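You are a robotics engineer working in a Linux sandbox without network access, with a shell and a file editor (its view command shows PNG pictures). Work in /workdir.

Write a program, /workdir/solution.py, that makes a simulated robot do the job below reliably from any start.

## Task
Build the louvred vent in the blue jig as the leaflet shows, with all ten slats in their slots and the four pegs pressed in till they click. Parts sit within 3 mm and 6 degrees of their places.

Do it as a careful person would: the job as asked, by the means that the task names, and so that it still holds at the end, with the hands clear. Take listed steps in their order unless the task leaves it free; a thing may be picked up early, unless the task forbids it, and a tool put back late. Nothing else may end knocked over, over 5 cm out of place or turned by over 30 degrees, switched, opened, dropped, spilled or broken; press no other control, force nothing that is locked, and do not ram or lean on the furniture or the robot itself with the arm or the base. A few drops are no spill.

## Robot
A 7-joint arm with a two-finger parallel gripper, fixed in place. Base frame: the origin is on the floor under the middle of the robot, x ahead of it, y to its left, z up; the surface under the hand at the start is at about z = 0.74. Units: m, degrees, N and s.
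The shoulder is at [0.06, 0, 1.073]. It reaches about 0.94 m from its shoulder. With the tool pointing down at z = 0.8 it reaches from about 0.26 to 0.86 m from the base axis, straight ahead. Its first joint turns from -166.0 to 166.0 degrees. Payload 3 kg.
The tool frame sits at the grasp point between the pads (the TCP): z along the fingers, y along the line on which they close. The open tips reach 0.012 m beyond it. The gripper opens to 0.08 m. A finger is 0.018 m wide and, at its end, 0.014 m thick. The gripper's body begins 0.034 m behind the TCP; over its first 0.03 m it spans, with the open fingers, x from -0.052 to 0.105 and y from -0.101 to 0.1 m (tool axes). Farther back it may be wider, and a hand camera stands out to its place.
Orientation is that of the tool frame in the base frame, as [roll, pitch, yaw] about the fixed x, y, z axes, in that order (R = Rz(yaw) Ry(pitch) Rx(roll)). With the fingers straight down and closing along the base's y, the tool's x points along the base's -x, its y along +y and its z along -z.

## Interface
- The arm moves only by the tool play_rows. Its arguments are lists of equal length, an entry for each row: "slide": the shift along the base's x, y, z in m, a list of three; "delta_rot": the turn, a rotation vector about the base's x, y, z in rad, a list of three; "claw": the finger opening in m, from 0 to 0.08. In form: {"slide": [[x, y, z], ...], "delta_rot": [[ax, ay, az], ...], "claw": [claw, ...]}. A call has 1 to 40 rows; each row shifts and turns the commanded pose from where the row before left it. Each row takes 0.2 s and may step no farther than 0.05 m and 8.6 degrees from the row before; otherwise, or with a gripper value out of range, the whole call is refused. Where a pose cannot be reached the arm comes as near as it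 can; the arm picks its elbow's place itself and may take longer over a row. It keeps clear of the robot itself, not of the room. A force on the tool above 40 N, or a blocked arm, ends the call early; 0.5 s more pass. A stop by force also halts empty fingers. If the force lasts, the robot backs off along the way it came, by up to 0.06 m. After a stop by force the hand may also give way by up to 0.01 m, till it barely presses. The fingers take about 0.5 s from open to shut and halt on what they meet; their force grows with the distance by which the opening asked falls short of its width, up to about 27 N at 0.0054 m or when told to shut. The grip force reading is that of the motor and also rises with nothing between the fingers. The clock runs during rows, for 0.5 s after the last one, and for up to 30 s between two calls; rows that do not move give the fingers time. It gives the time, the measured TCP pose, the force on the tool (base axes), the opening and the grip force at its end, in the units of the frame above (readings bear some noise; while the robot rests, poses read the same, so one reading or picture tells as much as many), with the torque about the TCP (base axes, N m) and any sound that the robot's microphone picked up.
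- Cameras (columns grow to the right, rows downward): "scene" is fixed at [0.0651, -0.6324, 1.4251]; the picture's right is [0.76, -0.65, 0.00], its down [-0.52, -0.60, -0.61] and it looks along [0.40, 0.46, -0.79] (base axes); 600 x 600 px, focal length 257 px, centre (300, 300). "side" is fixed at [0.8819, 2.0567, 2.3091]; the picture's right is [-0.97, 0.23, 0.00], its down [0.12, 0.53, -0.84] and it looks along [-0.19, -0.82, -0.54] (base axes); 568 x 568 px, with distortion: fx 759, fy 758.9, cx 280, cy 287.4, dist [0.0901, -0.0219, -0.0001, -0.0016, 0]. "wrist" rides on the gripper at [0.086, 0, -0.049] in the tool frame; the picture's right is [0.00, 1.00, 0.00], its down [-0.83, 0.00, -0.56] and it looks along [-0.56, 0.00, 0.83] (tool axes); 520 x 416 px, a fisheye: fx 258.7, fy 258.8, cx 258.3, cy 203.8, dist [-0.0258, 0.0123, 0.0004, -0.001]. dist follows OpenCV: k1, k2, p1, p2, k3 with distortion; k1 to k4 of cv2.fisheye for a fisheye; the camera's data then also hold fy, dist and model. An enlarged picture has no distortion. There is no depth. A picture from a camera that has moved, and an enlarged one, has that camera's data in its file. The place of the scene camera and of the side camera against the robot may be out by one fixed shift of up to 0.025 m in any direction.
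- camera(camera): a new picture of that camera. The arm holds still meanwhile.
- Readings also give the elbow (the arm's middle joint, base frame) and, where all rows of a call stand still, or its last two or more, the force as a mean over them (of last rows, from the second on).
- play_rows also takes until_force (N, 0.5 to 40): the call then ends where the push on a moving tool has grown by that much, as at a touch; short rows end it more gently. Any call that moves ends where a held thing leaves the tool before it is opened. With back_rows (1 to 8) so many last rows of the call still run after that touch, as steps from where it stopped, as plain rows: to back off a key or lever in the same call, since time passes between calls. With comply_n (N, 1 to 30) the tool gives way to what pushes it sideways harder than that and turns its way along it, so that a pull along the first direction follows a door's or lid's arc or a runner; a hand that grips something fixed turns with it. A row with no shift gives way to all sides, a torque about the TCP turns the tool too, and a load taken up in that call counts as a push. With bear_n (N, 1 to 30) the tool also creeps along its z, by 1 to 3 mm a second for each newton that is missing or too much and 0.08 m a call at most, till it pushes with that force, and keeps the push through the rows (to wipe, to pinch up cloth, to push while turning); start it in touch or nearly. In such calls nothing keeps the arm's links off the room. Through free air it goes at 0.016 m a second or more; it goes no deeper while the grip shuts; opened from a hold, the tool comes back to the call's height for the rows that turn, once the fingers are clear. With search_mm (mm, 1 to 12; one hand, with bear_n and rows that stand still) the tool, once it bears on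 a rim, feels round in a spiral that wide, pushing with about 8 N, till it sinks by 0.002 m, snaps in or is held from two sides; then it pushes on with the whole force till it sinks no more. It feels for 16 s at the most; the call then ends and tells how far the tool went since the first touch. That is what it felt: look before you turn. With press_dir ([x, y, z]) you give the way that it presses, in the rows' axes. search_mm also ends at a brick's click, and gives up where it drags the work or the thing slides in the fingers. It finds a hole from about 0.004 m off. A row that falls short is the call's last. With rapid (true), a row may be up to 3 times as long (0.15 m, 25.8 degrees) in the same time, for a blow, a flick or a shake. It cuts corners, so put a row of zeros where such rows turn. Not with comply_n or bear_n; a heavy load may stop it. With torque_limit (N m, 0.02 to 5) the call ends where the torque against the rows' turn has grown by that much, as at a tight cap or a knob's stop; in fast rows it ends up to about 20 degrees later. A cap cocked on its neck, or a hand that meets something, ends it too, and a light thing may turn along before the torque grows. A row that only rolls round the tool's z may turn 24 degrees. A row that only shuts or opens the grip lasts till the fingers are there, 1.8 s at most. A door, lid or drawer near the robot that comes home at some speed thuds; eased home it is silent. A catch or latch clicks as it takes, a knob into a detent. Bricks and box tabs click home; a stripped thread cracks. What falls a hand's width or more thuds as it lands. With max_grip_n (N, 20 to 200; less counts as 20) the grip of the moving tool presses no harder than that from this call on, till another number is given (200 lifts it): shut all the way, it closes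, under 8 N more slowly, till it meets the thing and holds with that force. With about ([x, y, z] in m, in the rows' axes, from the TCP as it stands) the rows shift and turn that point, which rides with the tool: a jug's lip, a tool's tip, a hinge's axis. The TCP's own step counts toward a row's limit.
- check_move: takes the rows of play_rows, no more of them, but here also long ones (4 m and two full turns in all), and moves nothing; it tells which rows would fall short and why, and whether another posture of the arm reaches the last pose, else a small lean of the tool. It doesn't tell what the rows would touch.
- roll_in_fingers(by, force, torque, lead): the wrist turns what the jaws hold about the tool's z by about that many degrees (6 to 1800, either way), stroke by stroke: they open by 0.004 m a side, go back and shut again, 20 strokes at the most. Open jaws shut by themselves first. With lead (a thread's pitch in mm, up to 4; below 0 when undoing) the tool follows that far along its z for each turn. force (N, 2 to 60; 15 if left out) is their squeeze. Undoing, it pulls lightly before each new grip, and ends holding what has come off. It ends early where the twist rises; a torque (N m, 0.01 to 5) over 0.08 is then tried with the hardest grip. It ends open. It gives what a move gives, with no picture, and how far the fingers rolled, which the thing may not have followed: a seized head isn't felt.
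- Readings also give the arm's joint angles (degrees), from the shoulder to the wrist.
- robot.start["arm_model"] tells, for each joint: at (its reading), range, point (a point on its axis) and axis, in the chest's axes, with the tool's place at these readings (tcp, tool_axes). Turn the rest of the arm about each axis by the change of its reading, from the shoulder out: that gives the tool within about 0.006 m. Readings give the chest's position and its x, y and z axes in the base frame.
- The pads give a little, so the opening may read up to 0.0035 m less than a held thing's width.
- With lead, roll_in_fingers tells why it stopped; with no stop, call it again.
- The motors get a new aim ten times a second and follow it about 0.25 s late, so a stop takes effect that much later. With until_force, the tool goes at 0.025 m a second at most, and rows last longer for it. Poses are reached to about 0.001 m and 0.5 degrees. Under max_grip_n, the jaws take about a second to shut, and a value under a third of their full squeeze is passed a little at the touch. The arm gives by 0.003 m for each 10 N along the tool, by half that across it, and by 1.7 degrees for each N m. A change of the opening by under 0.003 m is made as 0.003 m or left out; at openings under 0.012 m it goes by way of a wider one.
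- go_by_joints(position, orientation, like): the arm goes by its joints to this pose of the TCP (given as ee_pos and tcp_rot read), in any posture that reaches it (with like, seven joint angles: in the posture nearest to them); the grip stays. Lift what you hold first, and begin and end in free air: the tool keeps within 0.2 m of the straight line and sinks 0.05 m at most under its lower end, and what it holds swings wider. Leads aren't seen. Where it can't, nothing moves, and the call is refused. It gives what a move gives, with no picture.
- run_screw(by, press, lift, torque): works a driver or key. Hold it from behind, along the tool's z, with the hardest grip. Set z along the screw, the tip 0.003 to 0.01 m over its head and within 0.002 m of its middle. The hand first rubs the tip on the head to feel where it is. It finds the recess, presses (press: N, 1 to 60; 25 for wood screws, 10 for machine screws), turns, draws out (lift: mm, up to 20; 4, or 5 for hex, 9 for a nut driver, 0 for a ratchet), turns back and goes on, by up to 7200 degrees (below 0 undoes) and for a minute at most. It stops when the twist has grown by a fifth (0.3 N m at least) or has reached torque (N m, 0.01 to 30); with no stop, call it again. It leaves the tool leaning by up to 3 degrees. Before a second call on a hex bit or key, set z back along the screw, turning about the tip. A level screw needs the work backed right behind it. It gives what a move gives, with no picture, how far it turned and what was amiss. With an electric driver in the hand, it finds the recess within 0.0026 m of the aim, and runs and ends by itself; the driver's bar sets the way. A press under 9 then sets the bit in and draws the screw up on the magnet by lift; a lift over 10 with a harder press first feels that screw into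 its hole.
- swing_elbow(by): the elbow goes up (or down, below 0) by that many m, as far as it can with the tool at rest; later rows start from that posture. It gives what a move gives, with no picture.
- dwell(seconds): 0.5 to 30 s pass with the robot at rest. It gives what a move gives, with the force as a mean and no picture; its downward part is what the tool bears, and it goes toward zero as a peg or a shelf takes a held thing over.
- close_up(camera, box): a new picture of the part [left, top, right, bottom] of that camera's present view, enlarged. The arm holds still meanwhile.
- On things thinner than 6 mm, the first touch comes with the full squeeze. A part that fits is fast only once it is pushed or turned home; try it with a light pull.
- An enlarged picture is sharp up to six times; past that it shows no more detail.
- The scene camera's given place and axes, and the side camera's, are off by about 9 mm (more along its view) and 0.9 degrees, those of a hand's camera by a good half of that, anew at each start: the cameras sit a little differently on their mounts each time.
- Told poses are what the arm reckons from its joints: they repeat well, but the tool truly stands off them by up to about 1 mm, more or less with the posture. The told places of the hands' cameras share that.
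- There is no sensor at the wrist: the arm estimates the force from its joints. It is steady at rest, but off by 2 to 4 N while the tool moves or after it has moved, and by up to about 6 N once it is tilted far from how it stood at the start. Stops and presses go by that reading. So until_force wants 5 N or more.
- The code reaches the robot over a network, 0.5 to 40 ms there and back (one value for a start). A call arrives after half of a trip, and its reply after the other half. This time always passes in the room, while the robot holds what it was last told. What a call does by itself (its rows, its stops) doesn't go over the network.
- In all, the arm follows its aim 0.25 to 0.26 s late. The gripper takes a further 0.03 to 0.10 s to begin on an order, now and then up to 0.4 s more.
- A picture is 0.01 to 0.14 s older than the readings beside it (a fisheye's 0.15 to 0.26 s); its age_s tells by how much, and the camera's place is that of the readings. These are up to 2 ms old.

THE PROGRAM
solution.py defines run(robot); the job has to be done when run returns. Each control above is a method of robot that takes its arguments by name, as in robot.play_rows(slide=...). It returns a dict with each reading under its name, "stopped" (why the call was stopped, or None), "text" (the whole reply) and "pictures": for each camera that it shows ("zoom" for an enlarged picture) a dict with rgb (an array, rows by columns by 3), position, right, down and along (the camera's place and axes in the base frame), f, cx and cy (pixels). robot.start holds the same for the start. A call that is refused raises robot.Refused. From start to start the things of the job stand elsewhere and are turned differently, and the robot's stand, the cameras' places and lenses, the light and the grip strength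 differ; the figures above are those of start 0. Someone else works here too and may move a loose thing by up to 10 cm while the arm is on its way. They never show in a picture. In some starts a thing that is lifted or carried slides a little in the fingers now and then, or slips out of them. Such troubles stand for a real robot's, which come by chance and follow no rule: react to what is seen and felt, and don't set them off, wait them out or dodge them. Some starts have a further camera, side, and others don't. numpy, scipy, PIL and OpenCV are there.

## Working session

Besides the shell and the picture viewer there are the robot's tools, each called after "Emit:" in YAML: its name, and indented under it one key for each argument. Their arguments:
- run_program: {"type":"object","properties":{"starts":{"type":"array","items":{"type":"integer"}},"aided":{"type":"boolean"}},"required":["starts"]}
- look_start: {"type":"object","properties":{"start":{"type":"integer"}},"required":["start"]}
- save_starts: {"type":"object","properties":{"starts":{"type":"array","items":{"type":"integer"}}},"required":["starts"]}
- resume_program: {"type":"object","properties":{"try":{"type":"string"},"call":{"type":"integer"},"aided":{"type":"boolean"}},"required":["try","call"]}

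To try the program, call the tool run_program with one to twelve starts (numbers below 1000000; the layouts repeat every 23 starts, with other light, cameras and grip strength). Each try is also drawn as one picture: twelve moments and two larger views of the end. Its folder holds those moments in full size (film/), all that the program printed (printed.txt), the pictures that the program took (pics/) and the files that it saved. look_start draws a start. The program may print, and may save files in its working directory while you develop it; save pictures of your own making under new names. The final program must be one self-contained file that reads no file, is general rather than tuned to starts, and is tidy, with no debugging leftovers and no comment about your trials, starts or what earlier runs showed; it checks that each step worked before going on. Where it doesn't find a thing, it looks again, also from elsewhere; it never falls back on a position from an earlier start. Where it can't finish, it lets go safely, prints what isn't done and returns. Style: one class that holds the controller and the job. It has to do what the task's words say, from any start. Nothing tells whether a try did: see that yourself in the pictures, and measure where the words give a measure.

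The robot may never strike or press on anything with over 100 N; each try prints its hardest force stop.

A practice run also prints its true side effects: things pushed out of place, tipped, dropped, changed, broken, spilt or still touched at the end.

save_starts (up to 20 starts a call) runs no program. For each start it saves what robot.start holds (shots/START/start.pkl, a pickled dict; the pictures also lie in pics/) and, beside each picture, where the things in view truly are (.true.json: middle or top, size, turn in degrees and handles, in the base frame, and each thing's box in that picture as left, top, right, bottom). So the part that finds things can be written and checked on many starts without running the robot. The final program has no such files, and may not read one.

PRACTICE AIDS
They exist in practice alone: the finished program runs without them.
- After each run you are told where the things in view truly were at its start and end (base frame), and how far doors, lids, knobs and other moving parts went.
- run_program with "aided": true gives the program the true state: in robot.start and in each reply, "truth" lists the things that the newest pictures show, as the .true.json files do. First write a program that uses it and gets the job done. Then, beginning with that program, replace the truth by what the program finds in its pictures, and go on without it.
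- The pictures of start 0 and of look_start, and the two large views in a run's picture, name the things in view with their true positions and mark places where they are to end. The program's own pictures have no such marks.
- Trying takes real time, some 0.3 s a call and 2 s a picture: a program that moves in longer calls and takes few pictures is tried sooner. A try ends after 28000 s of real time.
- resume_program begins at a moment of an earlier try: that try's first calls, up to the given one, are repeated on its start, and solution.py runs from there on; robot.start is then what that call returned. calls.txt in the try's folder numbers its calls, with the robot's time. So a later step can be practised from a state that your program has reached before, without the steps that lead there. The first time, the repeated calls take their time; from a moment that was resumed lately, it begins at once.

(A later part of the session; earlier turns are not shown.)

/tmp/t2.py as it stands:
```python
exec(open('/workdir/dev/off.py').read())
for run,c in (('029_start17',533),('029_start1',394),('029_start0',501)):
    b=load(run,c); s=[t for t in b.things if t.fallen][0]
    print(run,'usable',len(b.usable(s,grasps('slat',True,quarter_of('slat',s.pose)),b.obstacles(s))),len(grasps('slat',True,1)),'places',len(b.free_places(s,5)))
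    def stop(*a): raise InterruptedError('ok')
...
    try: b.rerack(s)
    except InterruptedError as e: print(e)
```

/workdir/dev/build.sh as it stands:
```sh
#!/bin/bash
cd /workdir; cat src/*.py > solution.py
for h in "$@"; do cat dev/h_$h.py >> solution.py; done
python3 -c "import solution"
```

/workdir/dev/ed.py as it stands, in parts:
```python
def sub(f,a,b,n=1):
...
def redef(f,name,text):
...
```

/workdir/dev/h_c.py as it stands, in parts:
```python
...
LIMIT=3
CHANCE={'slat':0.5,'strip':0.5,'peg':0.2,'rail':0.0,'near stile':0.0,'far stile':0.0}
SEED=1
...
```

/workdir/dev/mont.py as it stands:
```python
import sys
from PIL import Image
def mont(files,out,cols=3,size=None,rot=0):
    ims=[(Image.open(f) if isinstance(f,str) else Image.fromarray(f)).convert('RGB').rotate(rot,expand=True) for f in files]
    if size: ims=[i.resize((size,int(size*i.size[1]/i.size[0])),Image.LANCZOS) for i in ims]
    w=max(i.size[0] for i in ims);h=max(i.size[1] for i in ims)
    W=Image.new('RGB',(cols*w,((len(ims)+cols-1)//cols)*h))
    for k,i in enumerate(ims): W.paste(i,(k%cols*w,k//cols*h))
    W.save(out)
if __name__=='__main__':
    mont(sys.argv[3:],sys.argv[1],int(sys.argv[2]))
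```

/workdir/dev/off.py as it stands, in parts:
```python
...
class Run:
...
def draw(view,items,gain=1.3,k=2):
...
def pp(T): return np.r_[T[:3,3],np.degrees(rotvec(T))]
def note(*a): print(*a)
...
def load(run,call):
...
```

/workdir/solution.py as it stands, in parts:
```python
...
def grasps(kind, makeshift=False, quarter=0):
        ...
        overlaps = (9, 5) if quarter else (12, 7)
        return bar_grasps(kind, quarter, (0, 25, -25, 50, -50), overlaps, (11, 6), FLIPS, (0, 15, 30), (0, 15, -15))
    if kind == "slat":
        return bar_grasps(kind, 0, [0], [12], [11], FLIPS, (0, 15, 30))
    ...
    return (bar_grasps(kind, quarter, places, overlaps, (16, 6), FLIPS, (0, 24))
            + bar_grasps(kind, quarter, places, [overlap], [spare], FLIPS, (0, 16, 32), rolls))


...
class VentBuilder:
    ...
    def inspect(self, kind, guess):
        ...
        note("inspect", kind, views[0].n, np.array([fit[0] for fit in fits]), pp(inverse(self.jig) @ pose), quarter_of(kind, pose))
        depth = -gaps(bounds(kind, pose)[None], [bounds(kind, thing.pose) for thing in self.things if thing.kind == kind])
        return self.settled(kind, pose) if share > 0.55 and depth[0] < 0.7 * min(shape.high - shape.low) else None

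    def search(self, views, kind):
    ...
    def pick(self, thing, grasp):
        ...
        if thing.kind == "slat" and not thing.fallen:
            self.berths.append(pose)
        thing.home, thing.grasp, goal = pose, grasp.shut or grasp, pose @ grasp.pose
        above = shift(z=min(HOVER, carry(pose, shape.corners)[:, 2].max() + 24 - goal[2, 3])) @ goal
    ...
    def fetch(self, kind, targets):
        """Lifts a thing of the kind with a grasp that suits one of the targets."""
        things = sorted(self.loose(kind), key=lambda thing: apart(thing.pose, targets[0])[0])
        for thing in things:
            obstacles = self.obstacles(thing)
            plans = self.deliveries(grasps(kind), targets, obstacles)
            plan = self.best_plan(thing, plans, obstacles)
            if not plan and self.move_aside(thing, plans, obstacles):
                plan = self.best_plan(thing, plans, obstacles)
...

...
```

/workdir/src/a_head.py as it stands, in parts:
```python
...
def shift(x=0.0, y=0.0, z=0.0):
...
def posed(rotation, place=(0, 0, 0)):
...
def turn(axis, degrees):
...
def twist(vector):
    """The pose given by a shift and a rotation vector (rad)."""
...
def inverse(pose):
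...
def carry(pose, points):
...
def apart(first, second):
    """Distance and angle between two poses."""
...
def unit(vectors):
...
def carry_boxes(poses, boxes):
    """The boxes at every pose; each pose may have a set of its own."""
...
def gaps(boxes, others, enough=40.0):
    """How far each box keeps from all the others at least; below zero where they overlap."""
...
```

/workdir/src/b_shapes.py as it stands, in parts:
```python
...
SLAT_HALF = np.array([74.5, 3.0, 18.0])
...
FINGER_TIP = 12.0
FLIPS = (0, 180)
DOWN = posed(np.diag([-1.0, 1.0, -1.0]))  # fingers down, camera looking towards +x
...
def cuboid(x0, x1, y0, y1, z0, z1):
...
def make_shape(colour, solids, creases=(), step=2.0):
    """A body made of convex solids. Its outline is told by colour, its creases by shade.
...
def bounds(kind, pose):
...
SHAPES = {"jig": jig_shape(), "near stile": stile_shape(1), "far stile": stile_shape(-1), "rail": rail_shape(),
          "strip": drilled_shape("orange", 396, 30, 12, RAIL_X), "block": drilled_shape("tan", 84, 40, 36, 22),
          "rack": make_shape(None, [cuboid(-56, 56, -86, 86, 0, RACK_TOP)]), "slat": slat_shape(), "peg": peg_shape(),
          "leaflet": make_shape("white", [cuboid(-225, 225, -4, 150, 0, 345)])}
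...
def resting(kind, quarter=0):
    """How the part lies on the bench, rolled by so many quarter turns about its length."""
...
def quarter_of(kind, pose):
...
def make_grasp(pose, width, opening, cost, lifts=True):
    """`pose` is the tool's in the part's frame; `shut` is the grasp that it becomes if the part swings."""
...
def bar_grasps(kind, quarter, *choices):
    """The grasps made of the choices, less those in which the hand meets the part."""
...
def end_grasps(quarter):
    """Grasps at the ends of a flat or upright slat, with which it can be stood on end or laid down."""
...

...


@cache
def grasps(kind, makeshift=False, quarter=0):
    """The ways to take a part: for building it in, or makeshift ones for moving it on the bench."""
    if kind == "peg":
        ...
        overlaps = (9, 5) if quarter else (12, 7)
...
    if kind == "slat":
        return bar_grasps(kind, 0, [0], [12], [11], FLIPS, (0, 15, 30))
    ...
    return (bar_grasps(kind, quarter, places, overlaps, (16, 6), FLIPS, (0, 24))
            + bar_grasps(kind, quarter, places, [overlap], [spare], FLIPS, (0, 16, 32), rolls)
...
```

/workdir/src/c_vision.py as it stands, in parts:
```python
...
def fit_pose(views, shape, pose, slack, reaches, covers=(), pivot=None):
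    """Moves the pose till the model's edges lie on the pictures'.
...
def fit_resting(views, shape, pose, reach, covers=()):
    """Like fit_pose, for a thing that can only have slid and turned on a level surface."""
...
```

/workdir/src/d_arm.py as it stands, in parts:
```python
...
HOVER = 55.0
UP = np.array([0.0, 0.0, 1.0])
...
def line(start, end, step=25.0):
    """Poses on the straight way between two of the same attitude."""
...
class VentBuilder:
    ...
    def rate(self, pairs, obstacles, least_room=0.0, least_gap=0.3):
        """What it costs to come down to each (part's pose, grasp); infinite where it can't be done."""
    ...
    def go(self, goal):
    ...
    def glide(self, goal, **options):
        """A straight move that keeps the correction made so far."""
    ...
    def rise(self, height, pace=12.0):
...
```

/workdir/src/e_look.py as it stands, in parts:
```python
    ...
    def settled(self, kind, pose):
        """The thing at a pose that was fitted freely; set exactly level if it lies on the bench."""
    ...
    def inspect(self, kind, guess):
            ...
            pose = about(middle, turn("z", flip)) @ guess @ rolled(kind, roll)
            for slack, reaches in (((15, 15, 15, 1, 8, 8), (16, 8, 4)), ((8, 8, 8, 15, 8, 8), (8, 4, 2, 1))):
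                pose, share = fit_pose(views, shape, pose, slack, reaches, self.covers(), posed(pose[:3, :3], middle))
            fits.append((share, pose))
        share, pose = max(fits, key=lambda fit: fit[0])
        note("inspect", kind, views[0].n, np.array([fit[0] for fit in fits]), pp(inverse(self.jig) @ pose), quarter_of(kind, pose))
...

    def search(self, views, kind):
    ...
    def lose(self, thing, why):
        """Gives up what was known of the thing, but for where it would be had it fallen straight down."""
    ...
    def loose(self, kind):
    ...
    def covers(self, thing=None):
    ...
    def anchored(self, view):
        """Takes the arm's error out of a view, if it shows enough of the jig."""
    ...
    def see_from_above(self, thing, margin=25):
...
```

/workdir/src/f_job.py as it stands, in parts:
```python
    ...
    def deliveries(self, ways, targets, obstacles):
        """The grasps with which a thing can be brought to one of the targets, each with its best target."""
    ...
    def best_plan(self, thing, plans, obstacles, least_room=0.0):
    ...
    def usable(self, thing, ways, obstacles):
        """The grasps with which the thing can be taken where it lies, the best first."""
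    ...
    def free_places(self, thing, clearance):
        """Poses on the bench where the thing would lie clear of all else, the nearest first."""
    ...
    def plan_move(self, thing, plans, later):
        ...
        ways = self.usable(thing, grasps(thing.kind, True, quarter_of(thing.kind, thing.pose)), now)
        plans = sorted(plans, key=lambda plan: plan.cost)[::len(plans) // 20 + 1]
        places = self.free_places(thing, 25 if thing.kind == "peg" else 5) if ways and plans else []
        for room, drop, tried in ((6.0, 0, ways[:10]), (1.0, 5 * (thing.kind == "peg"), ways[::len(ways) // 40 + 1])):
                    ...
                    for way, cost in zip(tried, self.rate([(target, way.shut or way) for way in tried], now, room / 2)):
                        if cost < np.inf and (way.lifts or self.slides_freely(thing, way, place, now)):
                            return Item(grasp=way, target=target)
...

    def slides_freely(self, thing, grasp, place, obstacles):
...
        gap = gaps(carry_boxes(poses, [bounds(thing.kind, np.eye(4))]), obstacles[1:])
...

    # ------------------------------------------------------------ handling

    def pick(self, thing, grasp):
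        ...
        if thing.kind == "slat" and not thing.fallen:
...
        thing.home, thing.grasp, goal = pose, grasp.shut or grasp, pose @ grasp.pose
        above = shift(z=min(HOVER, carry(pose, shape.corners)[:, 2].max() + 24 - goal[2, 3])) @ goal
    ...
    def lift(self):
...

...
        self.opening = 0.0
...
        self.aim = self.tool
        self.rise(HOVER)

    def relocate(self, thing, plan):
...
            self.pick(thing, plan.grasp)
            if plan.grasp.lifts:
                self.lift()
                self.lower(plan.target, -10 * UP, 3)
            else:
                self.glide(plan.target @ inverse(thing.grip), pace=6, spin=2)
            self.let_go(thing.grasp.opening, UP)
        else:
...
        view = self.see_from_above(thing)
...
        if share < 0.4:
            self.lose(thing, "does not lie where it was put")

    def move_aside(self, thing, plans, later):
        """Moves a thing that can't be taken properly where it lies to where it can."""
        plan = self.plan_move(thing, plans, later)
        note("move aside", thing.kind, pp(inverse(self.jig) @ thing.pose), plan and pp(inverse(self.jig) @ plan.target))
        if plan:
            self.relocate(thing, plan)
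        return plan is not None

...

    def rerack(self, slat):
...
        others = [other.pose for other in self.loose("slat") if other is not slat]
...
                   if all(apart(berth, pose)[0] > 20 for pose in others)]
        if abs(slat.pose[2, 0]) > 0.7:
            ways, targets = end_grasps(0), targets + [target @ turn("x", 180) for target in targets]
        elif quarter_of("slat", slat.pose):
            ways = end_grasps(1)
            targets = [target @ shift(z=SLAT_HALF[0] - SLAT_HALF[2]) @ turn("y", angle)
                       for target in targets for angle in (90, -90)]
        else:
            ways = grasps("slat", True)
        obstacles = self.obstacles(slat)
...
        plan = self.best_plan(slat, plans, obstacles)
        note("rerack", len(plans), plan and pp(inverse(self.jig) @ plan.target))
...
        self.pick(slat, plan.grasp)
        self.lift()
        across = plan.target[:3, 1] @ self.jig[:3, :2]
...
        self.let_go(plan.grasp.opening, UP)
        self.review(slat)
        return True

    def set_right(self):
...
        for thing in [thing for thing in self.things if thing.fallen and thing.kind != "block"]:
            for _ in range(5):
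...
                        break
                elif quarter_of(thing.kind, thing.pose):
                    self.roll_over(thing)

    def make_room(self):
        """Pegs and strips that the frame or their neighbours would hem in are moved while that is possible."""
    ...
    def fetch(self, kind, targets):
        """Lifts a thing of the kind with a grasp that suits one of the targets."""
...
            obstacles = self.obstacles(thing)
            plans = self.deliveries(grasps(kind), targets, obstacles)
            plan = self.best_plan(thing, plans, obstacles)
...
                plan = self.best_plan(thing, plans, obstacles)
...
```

```bash
cd /workdir && cat > /tmp/e1.py <<'EOF'
import sys; sys.path.insert(0,'/workdir/dev')
from ed import *
sub('b','''@cache
def grasps(''','''def pressers(kind, quarter):
    """Ways to drag a flat part along under the tips of the shut fingers."""
    rest = resting(kind, quarter)
    top = inverse(rest) @ shift(z=carry(rest, SHAPES[kind].corners)[:, 2].max() + FINGER_TIP)
    return [make_grasp(top @ turn("z", angle) @ DOWN, 0, 0, 60, lifts=False) for angle in range(0, 360, 90)]


@cache
def grasps(''')
sub('b','''        return bar_grasps(kind, quarter, (0, 25, -25, 50, -50), overlaps, (11, 6), FLIPS, (0, 15, 30), (0, 15, -15))
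''','''        ways = bar_grasps(kind, quarter, (0, 30, -30, 60, -60), overlaps, (11, 6), FLIPS, (0, 20), (0, 15, -15, 28, -28))
        return ways + (pressers(kind, quarter) if quarter else [])
''')
sub('b','''            + bar_grasps(kind, quarter, places, [overlap], [spare], FLIPS, (0, 16, 32), rolls))''',
'''            + bar_grasps(kind, quarter, places, [overlap], [spare], FLIPS, (0, 16, 32), rolls)
            + (pressers(kind, 0) if (kind, quarter) == ("strip", 0) else []))''')
redef('f','slides_freely','''
    def slides_freely(self, thing, grasp, place, obstacles):
        poses = [thing.pose, *line(thing.pose, place, 10), place]
        gap = gaps(carry_boxes(poses, [bounds(thing.kind, np.eye(4))]), obstacles[1:])
        return (apart(thing.pose, place)[1] < 15 and gap.min() > min(2, gap[0, 0] - 2)
                and np.isfinite(self.rate([(pose, grasp) for pose in poses], obstacles)).all())
''')
redef('f','relocate','''
    def drag(self, thing, plan):
        start = thing.pose @ plan.grasp.pose
        self.opening = 0.0
        self.go(shift(z=HOVER) @ start)
        self.glide(start, pace=4, until_force=6)
        self.glide(plan.target @ plan.grasp.pose, pace=4, bear_n=7)
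        self.aim = self.tool
        self.rise(HOVER)

    def relocate(self, thing, plan):
        if plan.grasp.width:
            self.pick(thing, plan.grasp)
            if plan.grasp.lifts:
                self.lift()
                self.lower(plan.target, -10 * UP, 3)
            else:
                self.glide(plan.target @ inverse(thing.grip), pace=6, spin=2)
            self.let_go(thing.grasp.opening, UP)
        else:
            self.drag(thing, plan)
        thing.pose = plan.target.copy()
        thing.pose[2, 3] = self.bench + resting(thing.kind, quarter_of(thing.kind, thing.pose))[2, 3]
        view = self.see_from_above(thing)
        thing.pose, share = fit_resting([view], SHAPES[thing.kind], thing.pose, 16, self.covers(thing))
        note("  relocated", view.n, share, pp(inverse(plan.target) @ thing.pose))
        if share < 0.4:
            self.lose(thing, "does not lie where it was put")
''')
sub('e','''        depth = -gaps(bounds(kind, pose)[None], [bounds(kind, thing.pose) for thing in self.things if thing.kind == kind])
        return self.settled(kind, pose) if share > 0.55 and depth[0] < 0.7 * min(shape.high - shape.low) else None
''','''        twins = [bounds(kind, thing.pose) for thing in self.things
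                 if thing.kind == kind and abs(thing.pose[:3, 0] @ pose[:3, 0]) > 0.97]
        known = gaps(bounds(kind, pose)[None], twins) < -0.7 * min(shape.high - shape.low)
        return self.settled(kind, pose) if share > 0.55 and not known else None
''')
redef('f','rerack','''
    def rerack(self, slat):
        """Brings a fallen slat a step nearer to its rack, if it can: a flat one is first stood on end in it."""
        others = [other.pose for other in self.loose("slat") if other is not slat]
        targets = [berth @ turn("z", flip) for berth in self.berths for flip in FLIPS
                   if all(apart(berth, pose)[0] > 20 for pose in others)]
        if abs(slat.pose[2, 0]) > 0.7:
            ways, targets = end_grasps(0), targets + [target @ turn("x", 180) for target in targets]
        elif quarter_of("slat", slat.pose):
            ways = end_grasps(1)
            targets = [target @ shift(z=SLAT_HALF[0] - SLAT_HALF[2]) @ turn("y", angle)
                       for target in targets for angle in (90, -90)]
        else:
            ways = grasps("slat", True)
        obstacles = self.obstacles(slat)
        plans = self.deliveries(ways, targets, obstacles) if targets else []
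        plan = self.best_plan(slat, plans, obstacles)
        note("rerack", len(plans), plan and pp(inverse(self.jig) @ plan.target))
        if not plan:
            return quarter_of("slat", slat.pose) and self.move_aside(slat, plans, obstacles)
        self.pick(slat, plan.grasp)
        self.lift()
        across = plan.target[:3, 1] @ self.jig[:3, :2]
        self.insert(plan.target, -18 * UP, 6.0, [1.2 * across * (-1) ** k * (k // 2) for k in range(1, 18)], 7)
        self.let_go(plan.grasp.opening, UP)
        self.review(slat)
        return True
''')
redef('f','set_right','''
    def set_right(self):
        """Brings the parts that have fallen over the right way up, as far as there is room to."""
        for thing in [thing for thing in self.things if thing.fallen and thing.kind != "block"]:
            for _ in range(5):
                if thing.kind == "slat":
                    if not (thing.fallen and self.rerack(thing)):
                        break
                elif quarter_of(thing.kind, thing.pose):
                    self.roll_over(thing)
''')
sub('f','''        things = sorted(self.loose(kind), key=lambda thing: apart(thing.pose, targets[0])[0])
        for thing in things:
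''','''        things = [thing for thing in self.loose(kind) if not quarter_of(kind, thing.pose)]
        for thing in sorted(things, key=lambda thing: (not thing.fallen, apart(thing.pose, targets[0])[0])):
''')
sub('f','''            if not plan and self.move_aside(thing, plans, obstacles):''','''            if not plan and kind != "slat" and self.move_aside(thing, plans, obstacles):''')
sub('f','''            self.berths.append(pose)
''','''            self.berths = [berth for berth in self.berths[-4:] if apart(berth, pose)[0] > 20] + [pose]
''')
EOF
python3 /tmp/e1.py; sed -i 's/    b.pick=stop/    b.pick=b.drag=stop/' /tmp/t2.py; time python3 /tmp/t2.py
```

```text
029_start17 usable 4 404 places 314
rerack 32 None
move aside slat [256.26 -55.39  -5.72  75.66  58.17  58.14] [276.26 -55.39  -5.71  75.66  58.17  58.14]
ok
029_start1 usable 4 404 places 464
rerack 16 None
move aside slat [-269.33   -7.44   -3.62   25.78   82.86  116.98] None
029_start0 usable 120 404 places 252
rerack 32 [-391.34  -32.41   21.2     0.      0.    154.99]
ok
real	0m21.850s
user	0m20.957s
sys	0m0.157s
```

```bash
cd /workdir && cat > /tmp/e1.py <<'EOF'
import sys; sys.path.insert(0,'/workdir/dev')
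from ed import *
sub('f','''            if not plan and kind != "slat" and self.move_aside(thing, plans, obstacles):''','''            if not plan and (self.rerack(thing) if kind == "slat" else self.move_aside(thing, plans, obstacles)):''')
sub('f','''        plan = self.plan_move(thing, plans, later)
''','''        plan = self.plan_move(thing, plans, later)
        if not plan and thing.fallen:  # then at least to where it can be lifted
            ways = [way for way in grasps(thing.kind, True, quarter_of(thing.kind, thing.pose)) if way.lifts]
            plan = self.plan_move(thing, [Item(grasp=way, cost=way.cost) for way in ways], later)
''')
sub('f','''        poses = [thing.pose, *line(thing.pose, place, 10), place]
''','''        poses = [thing.pose, *line(thing.pose, shift(*place[:2, 3], thing.pose[2, 3]), 10), place]
''')
sub('f','''        plans = sorted(plans, key=lambda plan: plan.cost)[::len(plans) // 20 + 1]
''','''        rest = shift(z=self.bench) @ resting(thing.kind, quarter_of(thing.kind, thing.pose))
        plans = [plan for plan in plans if gaps(carry_boxes([rest @ plan.grasp.pose], plan.grasp.boxes), now[:1]).min() > 0]
        plans = sorted(plans, key=lambda plan: plan.cost)[::len(plans) // 20 + 1]
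''')
EOF
python3 /tmp/e1.py; time python3 /tmp/t2.py
```

```text
029_start17 usable 4 404 places 314
rerack 32 None
move aside slat [256.26 -55.39  -5.72  75.66  58.17  58.14] [276.26 -55.39  -5.71  75.66  58.17  58.14]
ok
029_start1 usable 4 404 places 464
rerack 16 None
move aside slat [-269.33   -7.44   -3.62   25.78   82.86  116.98] None
029_start0 usable 120 404 places 252
rerack 32 [-391.34  -32.41   21.2     0.      0.    154.99]
ok
real	0m46.598s
user	0m46.427s
sys	0m0.063s
```

```bash
cd /workdir && cat > /tmp/t3.py <<'EOF'
exec(open('/workdir/dev/off.py').read())
b=load('029_start1',394); s=[t for t in b.things if t.fallen][0]; ob=b.obstacles(s)
w=b.usable(s,grasps('slat',True,1),ob)
n=0
for p in b.free_places(s,5):
    if apart(p,s.pose)[1]<15:
        poses = [s.pose, *line(s.pose, shift(*p[:2, 3], s.pose[2, 3]), 10), p]
        print(pp(inverse(b.jig)@p)[:3],gaps(carry_boxes(poses, [bounds('slat', np.eye(4))]), ob[1:]).ravel(),np.isfinite(b.rate([(p,g) for g in grasps('slat',True,1)],ob)).sum())
        n+=1
        if n>8: break
print(n,[(t.kind,pp(inverse(b.jig)@t.pose)[:2].round()) for t in b.things if apart(t.pose,s.pose)[0]<220])
EOF
python3 /tmp/t3.py | cut -c1-400
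```

```text
0 [('rail', array([-168.,    1.])), ('slat', array([-98.,   0.])), ('block', array([-370.,  125.])), ('peg', array([-439.,   18.])), ('slat', array([-126.,    0.])), ('rack', array([-445., -120.])), ('slat', array([-269.,   -7.]))]
```

```bash
cd /workdir && cat > /tmp/t3.py <<'EOF'
exec(open('/workdir/dev/off.py').read())
r=Run('029_start1'); b=load('029_start1',394); s=[t for t in b.things if t.fallen][0]
vs=[r.view(i) for i in (97,98,99)]; sh=SHAPES['slat']
for v in vs: print(unit(carry(inverse(s.pose),v.pose[:3,3])))
for a in range(-30,31,10):
    p=s.pose@turn('x',a); p,share=fit_pose(vs,sh,p,(8,8,8,0,8,8),(8,4,2,1),b.covers(s)); print(a,round(share,2),p[2,:3],p[2,3]-b.bench)
mont([draw(v,[('slat',s.pose)],k=1) for v in vs],'/tmp/a.png',3,520)
EOF
python3 /tmp/t3.py | cut -c1-400
```

```text
[-0.11  0.69  0.71]
[-0.44  0.89  0.14]
[-0.13  0.99 -0.07]
-30 0.47 [-0.07  0.63  0.77] 4.268964854210367
-20 0.44 [-0.07  0.76  0.65] 1.2949008831138826
-10 0.43 [-0.08  0.86  0.51] 4.511542051833885
0 0.69 [-0.06  0.93  0.35] 5.566083139288821
10 0.56 [-0.07  0.98  0.18] 8.382233221729848
20 0.68 [-0.06  1.    0.01] 8.313171680805908
30 0.54 [-0.06  0.98 -0.16] 6.545800239898426
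```

View /tmp/a.png

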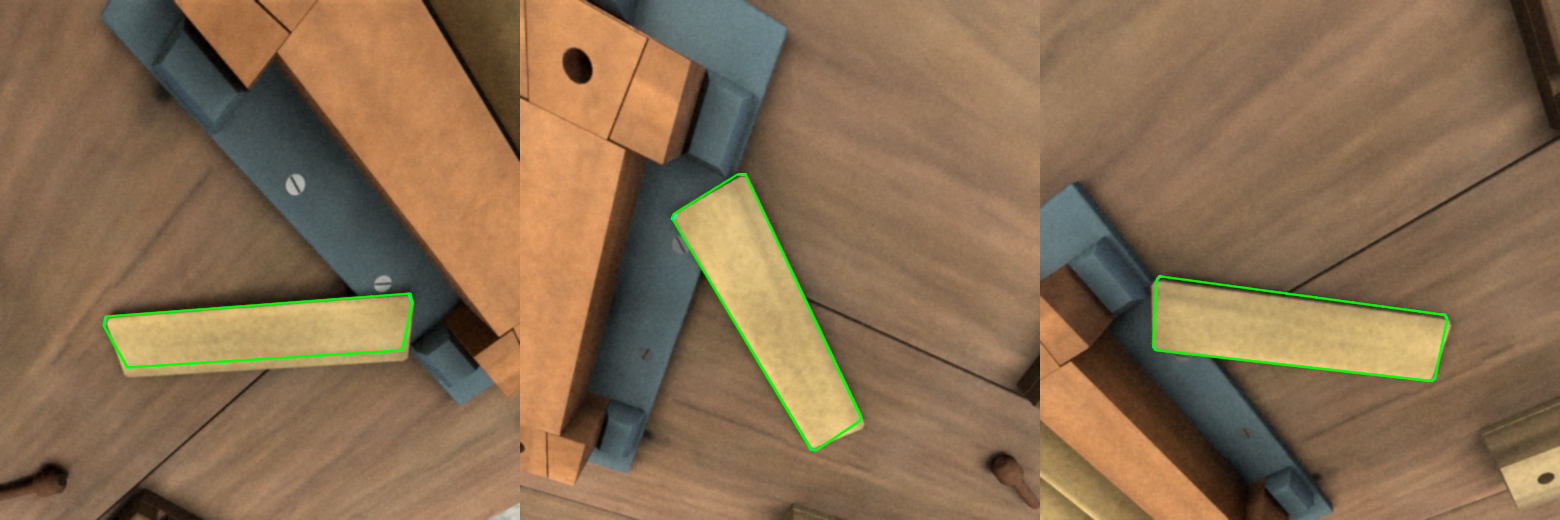

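```bash
cd /workdir && cat > /tmp/t3.py <<'EOF'
exec(open('/workdir/dev/off.py').read())
def mk(x,y,z,cy,cz,ex):
    body, edges = cuboid(-x, x, -y, y, cz - z, z - cz), cuboid(ex - x, x - ex, cy-y, y-cy, -z, z)
    ends = [(edges[k], edges[k + step]) for k, step in ((0, 3), (1, 1), (4, 3), (5, 1))]
    return make_shape("straw", [np.vstack([body, edges])], ends + list(zip(body, edges)), step=0.7)
sets=[]
for run,i,p in (('029_start1',97,None),('029_start17',141,(256.26,-55.39,-6.04,79.73,61.34,56.1)),('029_start2',110,(-349.61,-23.02,25.82,-33.48,-135.79,-96.84)),('029_start0',76,(-83.87,23.19,30.54,99.76,43.96,55.67)),('029_start0',96,(-390.48,-33.27,75.92,-20.6,-88.24,-20.78))):
    r=Run(run); b=r.b; b.things=r.log[i]['things']
    P=b.jig@twist(np.r_[p[:3],np.radians(p[3:])]) if p else [t for t in load(run,394).things if t.fallen][0].pose@turn('x',20)
    sets.append(([b.anchored(r.view(k)) for k in range(i,i+3)],P,b.covers()))
for a in ((74.5,3,18,1.5,2,1),(74.5,3,18,.7,1,.7),(74.5,3,18,0,1,1),(74.5,3,17.5,0,1,1),(74.5,3,17.5,.7,1,1),(74.5,2.7,18,0,1,1)):
    sh=mk(*a); out=[]
    for vs,P,c in sets:
        p,share=fit_pose(vs,sh,P,(8,8,8,15,8,8),(8,4,2,1),c); out+=[share,np.degrees(np.arcsin(p[2,2]))]
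    print(a,np.array(out))
v=sets[0][0][0]; mont([v.image.astype(np.uint8),np.dstack([v.masks['straw']*255]*3).astype(np.uint8)],'/tmp/a.png',2,520)
EOF
python3 /tmp/t3.py | cut -c1-400
```

```text
(74.5, 3, 18, 1.5, 2, 1) [  0.68   1.26   0.88  -5.02   0.94 -19.98   0.77 -12.57   0.74  -0.25]
(74.5, 3, 18, 0.7, 1, 0.7) [  0.7    0.18   0.74  -5.66   0.88 -22.56   0.72 -16.07   0.65   0.03]
(74.5, 3, 18, 0, 1, 1) [  0.66   0.23   0.61  -7.96   0.8  -24.86   0.64 -18.39   0.6    0.1 ]
(74.5, 3, 17.5, 0, 1, 1) [  0.68   3.07   0.74  -3.61   0.88 -23.5    0.88 -15.81   0.61   0.13]
(74.5, 3, 17.5, 0.7, 1, 1) [  0.67   3.65   0.68  -1.62   0.83 -21.01   0.87 -12.68   0.66  -0.2 ]
(74.5, 2.7, 18, 0, 1, 1) [  0.66   0.08   0.66  -6.95   0.86 -23.85   0.72 -17.38   0.61   0.15]
```

```bash
cd /workdir && cat > /tmp/e1.py <<'EOF'
import sys; sys.path.insert(0,'/workdir/dev')
from ed import *
sub('e','''            for slack, reaches in (((15, 15, 15, 1, 8, 8), (16, 8, 4)), ((8, 8, 8, 15, 8, 8), (8, 4, 2, 1))):
                pose, share = fit_pose(views, shape, pose, slack, reaches, self.covers(), posed(pose[:3, :3], middle))
            fits.append((share, pose))
        share, pose = max(fits, key=lambda fit: fit[0])
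''','''            for slack, reaches in (((15, 15, 15, 0, 8, 8), (16, 8, 4, 2, 1)), ((8, 8, 8, 15, 8, 8), (8, 4, 2, 1))):
                pose, share = fit_pose(views, shape, pose, slack, reaches, self.covers(), posed(pose[:3, :3], middle))
                fits.append((share, pose))
        sunk = -gaps(np.array([bounds(kind, pose) for _, pose in fits]), self.obstacles()[:2]).clip(max=0)
        share, pose = fits[np.argmax([share for share, _ in fits] - 0.02 * sunk)]
''')
sub('/workdir/dev/h_c.py',"CHANCE={'slat':0.5,'strip':0.5,'peg':0.2,'rail':0.0,'near stile':0.0,'far stile':0.0}","CHANCE={'slat':0.15,'strip':0.7,'peg':0.5,'rail':0.7,'near stile':0.7,'far stile':0.7}")
EOF
python3 /tmp/e1.py; bash dev/build.sh log c; rm -f notes.txt
```

```text
(no output)
```

Emit:
run_program:
  starts: [4,5,6,8,18,19]
  aided: true

```text
start 4: the program ran to its end; ended at 1332 s after 752 calls; force stops 0; side effects: none; picture: runs/030_start4/film.png
truly, at the start (base frame, m): near louvre stile middle [0.47, 0.162, 0.76], turned 180.0 degrees; dovetailed rail middle [0.501, 0.332, 0.76], turned 6.0 degrees; cover strip middle [0.263, -0.091, 0.746], turned -91.0 degrees; louvre slat middle [0.27, 0.281, 0.77], turned 90.0 degrees; louvre slat middle [0.303, 0.279, 0.77], turned 90.0 degrees; louvre slat middle [0.336, 0.276, 0.77], turned 90.0 degrees; louvre slat middle [0.369, 0.274, 0.77], turned 90.0 degrees; louvre slat middle [0.402, 0.271, 0.77], turned 90.0 degrees; far louvre stile middle [0.435, -0.376, 0.76], turned 2.0 degrees; dovetailed rail middle [0.497, -0.605, 0.76], turned 168.0 degrees; cover strip middle [0.631, -0.123, 0.746], turned -93.0 degrees; louvre slat middle [0.287, -0.492, 0.77], turned 180.0 degrees; louvre slat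 middle [0.32, -0.491, 0.77], turned 180.0 degrees; louvre slat middle [0.353, -0.491, 0.77], turned 180.0 degrees; louvre slat middle [0.386, -0.49, 0.77], turned 180.0 degrees; louvre slat middle [0.419, -0.49, 0.77], turned 180.0 degrees
truly, at the end (base frame, m): near louvre stile middle [0.365, -0.109, 0.769], turned -90.0 degrees; dovetailed rail middle [0.445, 0.058, 0.769], turned -90.0 degrees; cover strip middle [0.252, -0.13, 0.746], turned -91.0 degrees; louvre slat middle [0.445, -0.235, 0.769], turned 90.0 degrees; louvre slat middle [0.445, -0.067, 0.769], turned 90.0 degrees; louvre slat middle [0.445, -0.039, 0.769], turned 90.0 degrees; louvre slat middle [0.445, -0.011, 0.769], turned 90.0 degrees; louvre slat middle [0.445, 0.017, 0.769], turned 90.0 degrees; far louvre stile middle [0.525, -0.109, 0.769], turned -90.0 degrees; dovetailed rail middle [0.445, -0.277, 0.769], turned 90.0 degrees; cover strip middle [0.631, -0.123, 0.746], turned -93.0 degrees; louvre slat middle [0.445, -0.207, 0.769], turned 90.0 degrees; louvre slat middle [0.445, -0.179, 0.769], turned 90.0 degrees; louvre slat middle [0.445, -0.151, 0.769], turned 90.0 degrees; louvre slat middle [0.444, -0.123, 0.769], turned 90.0 degrees; louvre slat middle [0.446, -0.095, 0.769], turned 90.0 degrees
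Setback: the far stile slipped out of the fingers.
Setback: the rail slipped out of the fingers.
Setback: the rail slipped out of the fingers.
Setback: the slat slipped out of the fingers.
Setback: the arm did not get where it was to go.
Setback: the arm did not get where it was to go.
Setback: the arm did not get where it was to go.
Stopped, because dev limit. Not done: near cover strip, far cover strip, peg 1, peg 2, peg 3, peg 4.

start 5: the program ran to its end; ended at 391 s after 208 calls; force stops 0; side effects: none; picture: runs/030_start5/film.png
truly, at the start (base frame, m): near louvre stile middle [0.487, 0.129, 0.76], turned -180.0 degrees; dovetailed rail middle [0.545, 0.255, 0.76], turned 0.0 degrees; cover strip middle [0.336, -0.139, 0.746], turned -91.0 degrees; louvre slat middle [0.33, 0.253, 0.77], turned 180.0 degrees; louvre slat middle [0.36, 0.267, 0.77], turned 180.0 degrees; louvre slat middle [0.39, 0.28, 0.77], turned 180.0 degrees; louvre slat middle [0.42, 0.293, 0.77], turned 180.0 degrees; louvre slat middle [0.451, 0.306, 0.77], turned 180.0 degrees; far louvre stile middle [0.52, -0.432, 0.76], turned 0.0 degrees; dovetailed rail middle [0.534, -0.582, 0.76], turned -3.0 degrees; cover strip middle [0.677, -0.111, 0.746], turned -85.0 degrees; louvre slat middle [0.33, -0.541, 0.77], turned 179.0 degrees; louvre slat middle [0.363, -0.54, 0.77], turned 179.0 degrees; louvre slat middle [0.396, -0.54, 0.77], turned 179.0 degrees; louvre slat middle [0.429, -0.54, 0.77], turned 179.0 degrees; louvre slat middle [0.462, -0.539, 0.77], turned 179.0 degrees
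truly, at the end (base frame, m): near louvre stile middle [0.487, 0.129, 0.76], turned -180.0 degrees; dovetailed rail middle [0.545, 0.255, 0.76], turned 0.0 degrees; cover strip middle [0.336, -0.139, 0.746], turned -91.0 degrees; louvre slat middle [0.33, 0.253, 0.77], turned 180.0 degrees; louvre slat middle [0.36, 0.267, 0.77], turned 180.0 degrees; louvre slat middle [0.39, 0.28, 0.77], turned 180.0 degrees; louvre slat middle [0.42, 0.293, 0.77], turned 180.0 degrees; louvre slat middle [0.451, 0.306, 0.77], turned 180.0 degrees; far louvre stile middle [0.565, -0.325, 0.774], turned -32.0 degrees; dovetailed rail middle [0.534, -0.582, 0.76], turned -3.0 degrees; cover strip middle [0.677, -0.111, 0.746], turned -85.0 degrees; louvre slat middle [0.33, -0.541, 0.77], turned 179.0 degrees; louvre slat middle [0.363, -0.54, 0.77], turned 179.0 degrees; louvre slat middle [0.396, -0.54, 0.77], turned 179.0 degrees; louvre slat middle [0.429, -0.54, 0.77], turned 179.0 degrees; louvre slat middle [0.462, -0.539, 0.77], turned 179.0 degrees
Setback: the far stile slipped out of the fingers.
Setback: there is no way to roll the far stile over.
Setback: there is no way to roll the far stile over.
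Stopped, because dev limit. Not done: far stile, near stile, left rail, right rail, slat 1, slat 2, slat 3, slat 4, slat 5, slat 6, slat 7, slat 8, slat 9, slat 10, near cover strip, far cover strip, peg 1, peg 2, peg 3, peg 4.

start 6: the program ran to its end; ended at 2290 s after 1341 calls; force stops 1, the hardest at 44 N; side effects: none; picture: runs/030_start6/film.png
truly, at the start (base frame, m): near louvre stile middle [0.52, 0.157, 0.76], turned -180.0 degrees; dovetailed rail middle [0.537, 0.329, 0.76], turned -13.0 degrees; cover strip middle [0.353, -0.12, 0.746], turned 90.0 degrees; louvre slat middle [0.317, 0.315, 0.77], turned 176.0 degrees; louvre slat middle [0.35, 0.319, 0.77], turned 176.0 degrees; louvre slat middle [0.382, 0.324, 0.77], turned 180.0 degrees; louvre slat middle [0.415, 0.328, 0.77], turned 176.0 degrees; louvre slat middle [0.448, 0.333, 0.77], turned 176.0 degrees; far louvre stile middle [0.556, -0.386, 0.76], turned -1.0 degrees; dovetailed rail middle [0.557, -0.558, 0.76], turned 1.0 degrees; cover strip middle [0.64, -0.118, 0.746], turned -88.0 degrees; louvre slat middle [0.348, -0.495, 0.77], turned 180.0 degrees; louvre slat middle [0.379, -0.507, 0.77], turned 180.0 degrees; louvre slat middle [0.409, -0.52, 0.77], turned 180.0 degrees; louvre slat middle [0.44, -0.532, 0.77], turned 180.0 degrees; louvre slat middle [0.47, -0.545, 0.77], turned 180.0 degrees
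truly, at the end (base frame, m): near louvre stile middle [0.482, -0.237, 0.775], turned -72.0 degrees; dovetailed rail middle [0.505, -0.052, 0.777], turned 108.0 degrees; cover strip middle [0.483, -0.238, 0.801], turned 108.0 degrees; louvre slat middle [0.601, -0.335, 0.773], turned 111.0 degrees; louvre slat middle [0.546, -0.171, 0.773], turned 112.0 degrees; louvre slat middle [0.537, -0.145, 0.774], turned 112.0 degrees; louvre slat middle [0.528, -0.118, 0.775], turned 112.0 degrees; louvre slat middle [0.519, -0.092, 0.776], turned 112.0 degrees; far louvre stile middle [0.635, -0.186, 0.767], turned -71.0 degrees; dovetailed rail middle [0.611, -0.371, 0.766], turned 109.0 degrees; cover strip middle [0.643, -0.184, 0.793], turned -69.0 degrees; louvre slat middle [0.554, -0.198, 0.772], turned 112.0 degrees; louvre slat middle [0.562, -0.225, 0.771], turned 112.0 degrees; louvre slat middle [0.573, -0.256, 0.776], turned 102.0 degrees; louvre slat middle [0.583, -0.284, 0.776], turned 101.0 degrees; louvre slat middle [0.589, -0.304, 0.768], turned 112.0 degrees
Setback: the far stile slipped out of the fingers.
Setback: the near stile slipped out of the fingers.
Setback: the rail slipped out of the fingers.
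Setback: the strip slipped out of the fingers.
Setback: the strip slipped out of the fingers.
Setback: the peg slipped out of the fingers.
Setback: the peg did not click.
Setback: the peg does not lie where it was put.
Setback: the peg did not go into its place.
Stopped, because dev limit. Not done: peg 4.

start 8: the program ran to its end; ended at 819 s after 412 calls; force stops 0; side effects: none; picture: runs/030_start8/film.png
truly, at the start (base frame, m): near louvre stile middle [0.521, 0.081, 0.76], turned 180.0 degrees; dovetailed rail middle [0.506, 0.285, 0.76], turned 179.0 degrees; cover strip middle [0.354, -0.155, 0.746], turned -89.0 degrees; louvre slat middle [0.315, 0.235, 0.77], turned 143.0 degrees; louvre slat middle [0.348, 0.237, 0.77], turned 143.0 degrees; louvre slat middle [0.381, 0.239, 0.77], turned 143.0 degrees; louvre slat middle [0.414, 0.241, 0.77], turned 141.0 degrees; louvre slat middle [0.447, 0.243, 0.77], turned 143.0 degrees; far louvre stile middle [0.593, -0.423, 0.76], turned -7.0 degrees; dovetailed rail middle [0.606, -0.666, 0.76], turned -113.0 degrees; cover strip middle [0.655, -0.15, 0.746], turned -87.0 degrees; louvre slat middle [0.305, -0.583, 0.77], turned -159.0 degrees; louvre slat middle [0.338, -0.582, 0.77], turned -159.0 degrees; louvre slat middle [0.371, -0.582, 0.77], turned -159.0 degrees; louvre slat middle [0.404, -0.582, 0.77], turned -159.0 degrees; louvre slat middle [0.437, -0.581, 0.77], turned -159.0 degrees
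truly, at the end (base frame, m): near louvre stile middle [0.415, -0.161, 0.769], turned -90.0 degrees; dovetailed rail middle [0.496, 0.008, 0.769], turned -90.0 degrees; cover strip middle [0.354, -0.155, 0.746], turned -89.0 degrees; louvre slat middle [0.315, 0.235, 0.77], turned 143.0 degrees; louvre slat middle [0.348, 0.237, 0.77], turned 143.0 degrees; louvre slat middle [0.381, 0.239, 0.77], turned 143.0 degrees; louvre slat middle [0.414, 0.241, 0.77], turned 141.0 degrees; louvre slat middle [0.447, 0.243, 0.77], turned 143.0 degrees; far louvre stile middle [0.575, -0.16, 0.769], turned -90.0 degrees; dovetailed rail middle [0.542, -0.564, 0.758], turned 101.0 degrees; cover strip middle [0.655, -0.15, 0.746], turned -87.0 degrees; louvre slat middle [0.305, -0.583, 0.77], turned -176.0 degrees; louvre slat middle [0.338, -0.582, 0.77], turned 1.0 degrees; louvre slat middle [0.371, -0.582, 0.77], turned 1.0 degrees; louvre slat middle [0.404, -0.581, 0.77], turned 174.0 degrees; louvre slat middle [0.437, -0.581, 0.77], turned 147.0 degrees
Setback: the far stile slipped out of the fingers.
Setback: the near stile slipped out of the fingers.
Setback: the rail slipped out of the fingers.
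Setback: there is no way to roll the rail over.
Setback: there is no way to roll the rail over.
Stopped, because dev limit. Not done: right rail, slat 1, slat 2, slat 3, slat 4, slat 5, slat 6, slat 7, slat 8, slat 9, slat 10, near cover strip, far cover strip, peg 1, peg 2, peg 3, peg 4.

start 18: the program ran to its end; ended at 717 s after 360 calls; force stops 0; side effects: none; picture: runs/030_start18/film.png
truly, at the start (base frame, m): near louvre stile middle [0.494, 0.04, 0.76], turned 178.0 degrees; dovetailed rail middle [0.482, 0.227, 0.76], turned 0.0 degrees; cover strip middle [0.267, -0.275, 0.746], turned -93.0 degrees; louvre slat middle [0.287, 0.185, 0.77], turned 90.0 degrees; louvre slat middle [0.32, 0.185, 0.77], turned 90.0 degrees; louvre slat middle [0.353, 0.184, 0.77], turned 0.0 degrees; louvre slat middle [0.386, 0.184, 0.77], turned 90.0 degrees; louvre slat middle [0.419, 0.184, 0.77], turned 90.0 degrees; far louvre stile middle [0.544, -0.474, 0.76], turned -180.0 degrees; dovetailed rail middle [0.483, -0.64, 0.76], turned -1.0 degrees; cover strip middle [0.596, -0.216, 0.746], turned -88.0 degrees; louvre slat middle [0.289, -0.638, 0.77], turned 180.0 degrees; louvre slat middle [0.322, -0.642, 0.77], turned 180.0 degrees; louvre slat middle [0.355, -0.646, 0.77], turned 180.0 degrees; louvre slat middle [0.387, -0.65, 0.77], turned 180.0 degrees; louvre slat middle [0.42, -0.654, 0.77], turned 180.0 degrees
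truly, at the end (base frame, m): near louvre stile middle [0.352, -0.126, 0.772], turned -112.0 degrees; dovetailed rail middle [0.482, 0.227, 0.76], turned 0.0 degrees; cover strip middle [0.26, -0.275, 0.746], turned -94.0 degrees; louvre slat middle [0.287, 0.185, 0.77], turned 90.0 degrees; louvre slat middle [0.32, 0.185, 0.77], turned 90.0 degrees; louvre slat middle [0.353, 0.184, 0.77], turned 0.0 degrees; louvre slat middle [0.386, 0.184, 0.77], turned 90.0 degrees; louvre slat middle [0.419, 0.184, 0.77], turned 90.0 degrees; far louvre stile middle [0.525, -0.21, 0.769], turned -90.0 degrees; dovetailed rail middle [0.483, -0.64, 0.76], turned -1.0 degrees; cover strip middle [0.596, -0.216, 0.746], turned -88.0 degrees; louvre slat middle [0.289, -0.638, 0.77], turned 180.0 degrees; louvre slat middle [0.322, -0.642, 0.77], turned 180.0 degrees; louvre slat middle [0.355, -0.646, 0.77], turned 180.0 degrees; louvre slat middle [0.387, -0.65, 0.77], turned 180.0 degrees; louvre slat middle [0.42, -0.654, 0.77], turned 180.0 degrees
Setback: the far stile slipped out of the fingers.
Setback: the far stile slipped out of the fingers.
Setback: the near stile slipped out of the fingers.
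Setback: there is no way to roll the near stile over.
Setback: there is no way to roll the near stile over.
Stopped, because dev limit. Not done: near stile, left rail, right rail, slat 1, slat 2, slat 3, slat 4, slat 5, slat 6, slat 7, slat 8, slat 9, slat 10, near cover strip, far cover strip, peg 1, peg 2, peg 3, peg 4.

start 19: the program ran to its end; ended at 423 s after 218 calls; force stops 0; side effects: none; picture: runs/030_start19/film.png
truly, at the start (base frame, m): near louvre stile middle [0.488, 0.093, 0.76], turned -178.0 degrees; dovetailed rail middle [0.584, 0.298, 0.76], turned 87.0 degrees; cover strip middle [0.303, -0.254, 0.746], turned -91.0 degrees; louvre slat middle [0.28, 0.232, 0.77], turned 178.0 degrees; louvre slat middle [0.313, 0.233, 0.77], turned 178.0 degrees; louvre slat middle [0.346, 0.234, 0.77], turned 180.0 degrees; louvre slat middle [0.379, 0.235, 0.77], turned 179.0 degrees; louvre slat middle [0.412, 0.236, 0.77], turned 179.0 degrees; far louvre stile middle [0.589, -0.425, 0.76], turned 2.0 degrees; dovetailed rail middle [0.498, -0.572, 0.76], turned -2.0 degrees; cover strip middle [0.649, -0.155, 0.746], turned -81.0 degrees; louvre slat middle [0.277, -0.587, 0.77], turned 180.0 degrees; louvre slat middle [0.31, -0.589, 0.77], turned 180.0 degrees; louvre slat middle [0.343, -0.591, 0.77], turned 180.0 degrees; louvre slat middle [0.376, -0.592, 0.77], turned 180.0 degrees; louvre slat middle [0.409, -0.594, 0.77], turned 180.0 degrees
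truly, at the end (base frame, m): near louvre stile middle [0.488, 0.093, 0.76], turned -178.0 degrees; dovetailed rail middle [0.584, 0.298, 0.76], turned 87.0 degrees; cover strip middle [0.303, -0.254, 0.746], turned -91.0 degrees; louvre slat middle [0.28, 0.232, 0.77], turned 178.0 degrees; louvre slat middle [0.313, 0.233, 0.77], turned 178.0 degrees; louvre slat middle [0.346, 0.234, 0.77], turned 180.0 degrees; louvre slat middle [0.379, 0.235, 0.77], turned 179.0 degrees; louvre slat middle [0.412, 0.236, 0.77], turned 179.0 degrees; far louvre stile middle [0.601, -0.235, 0.768], turned -60.0 degrees; dovetailed rail middle [0.498, -0.572, 0.76], turned -2.0 degrees; cover strip middle [0.649, -0.155, 0.746], turned -81.0 degrees; louvre slat middle [0.277, -0.587, 0.77], turned 180.0 degrees; louvre slat middle [0.31, -0.589, 0.77], turned 180.0 degrees; louvre slat middle [0.343, -0.591, 0.77], turned 180.0 degrees; louvre slat middle [0.376, -0.592, 0.77], turned 180.0 degrees; louvre slat middle [0.409, -0.594, 0.77], turned 180.0 degrees
Setback: the far stile slipped out of the fingers.
Setback: there is no way to roll the far stile over.
Setback: there is no way to roll the far stile over.
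Stopped, because dev limit. Not done: far stile, near stile, left rail, right rail, slat 1, slat 2, slat 3, slat 4, slat 5, slat 6, slat 7, slat 8, slat 9, slat 10, near cover strip, far cover strip, peg 1, peg 2, peg 3, peg 4.
```

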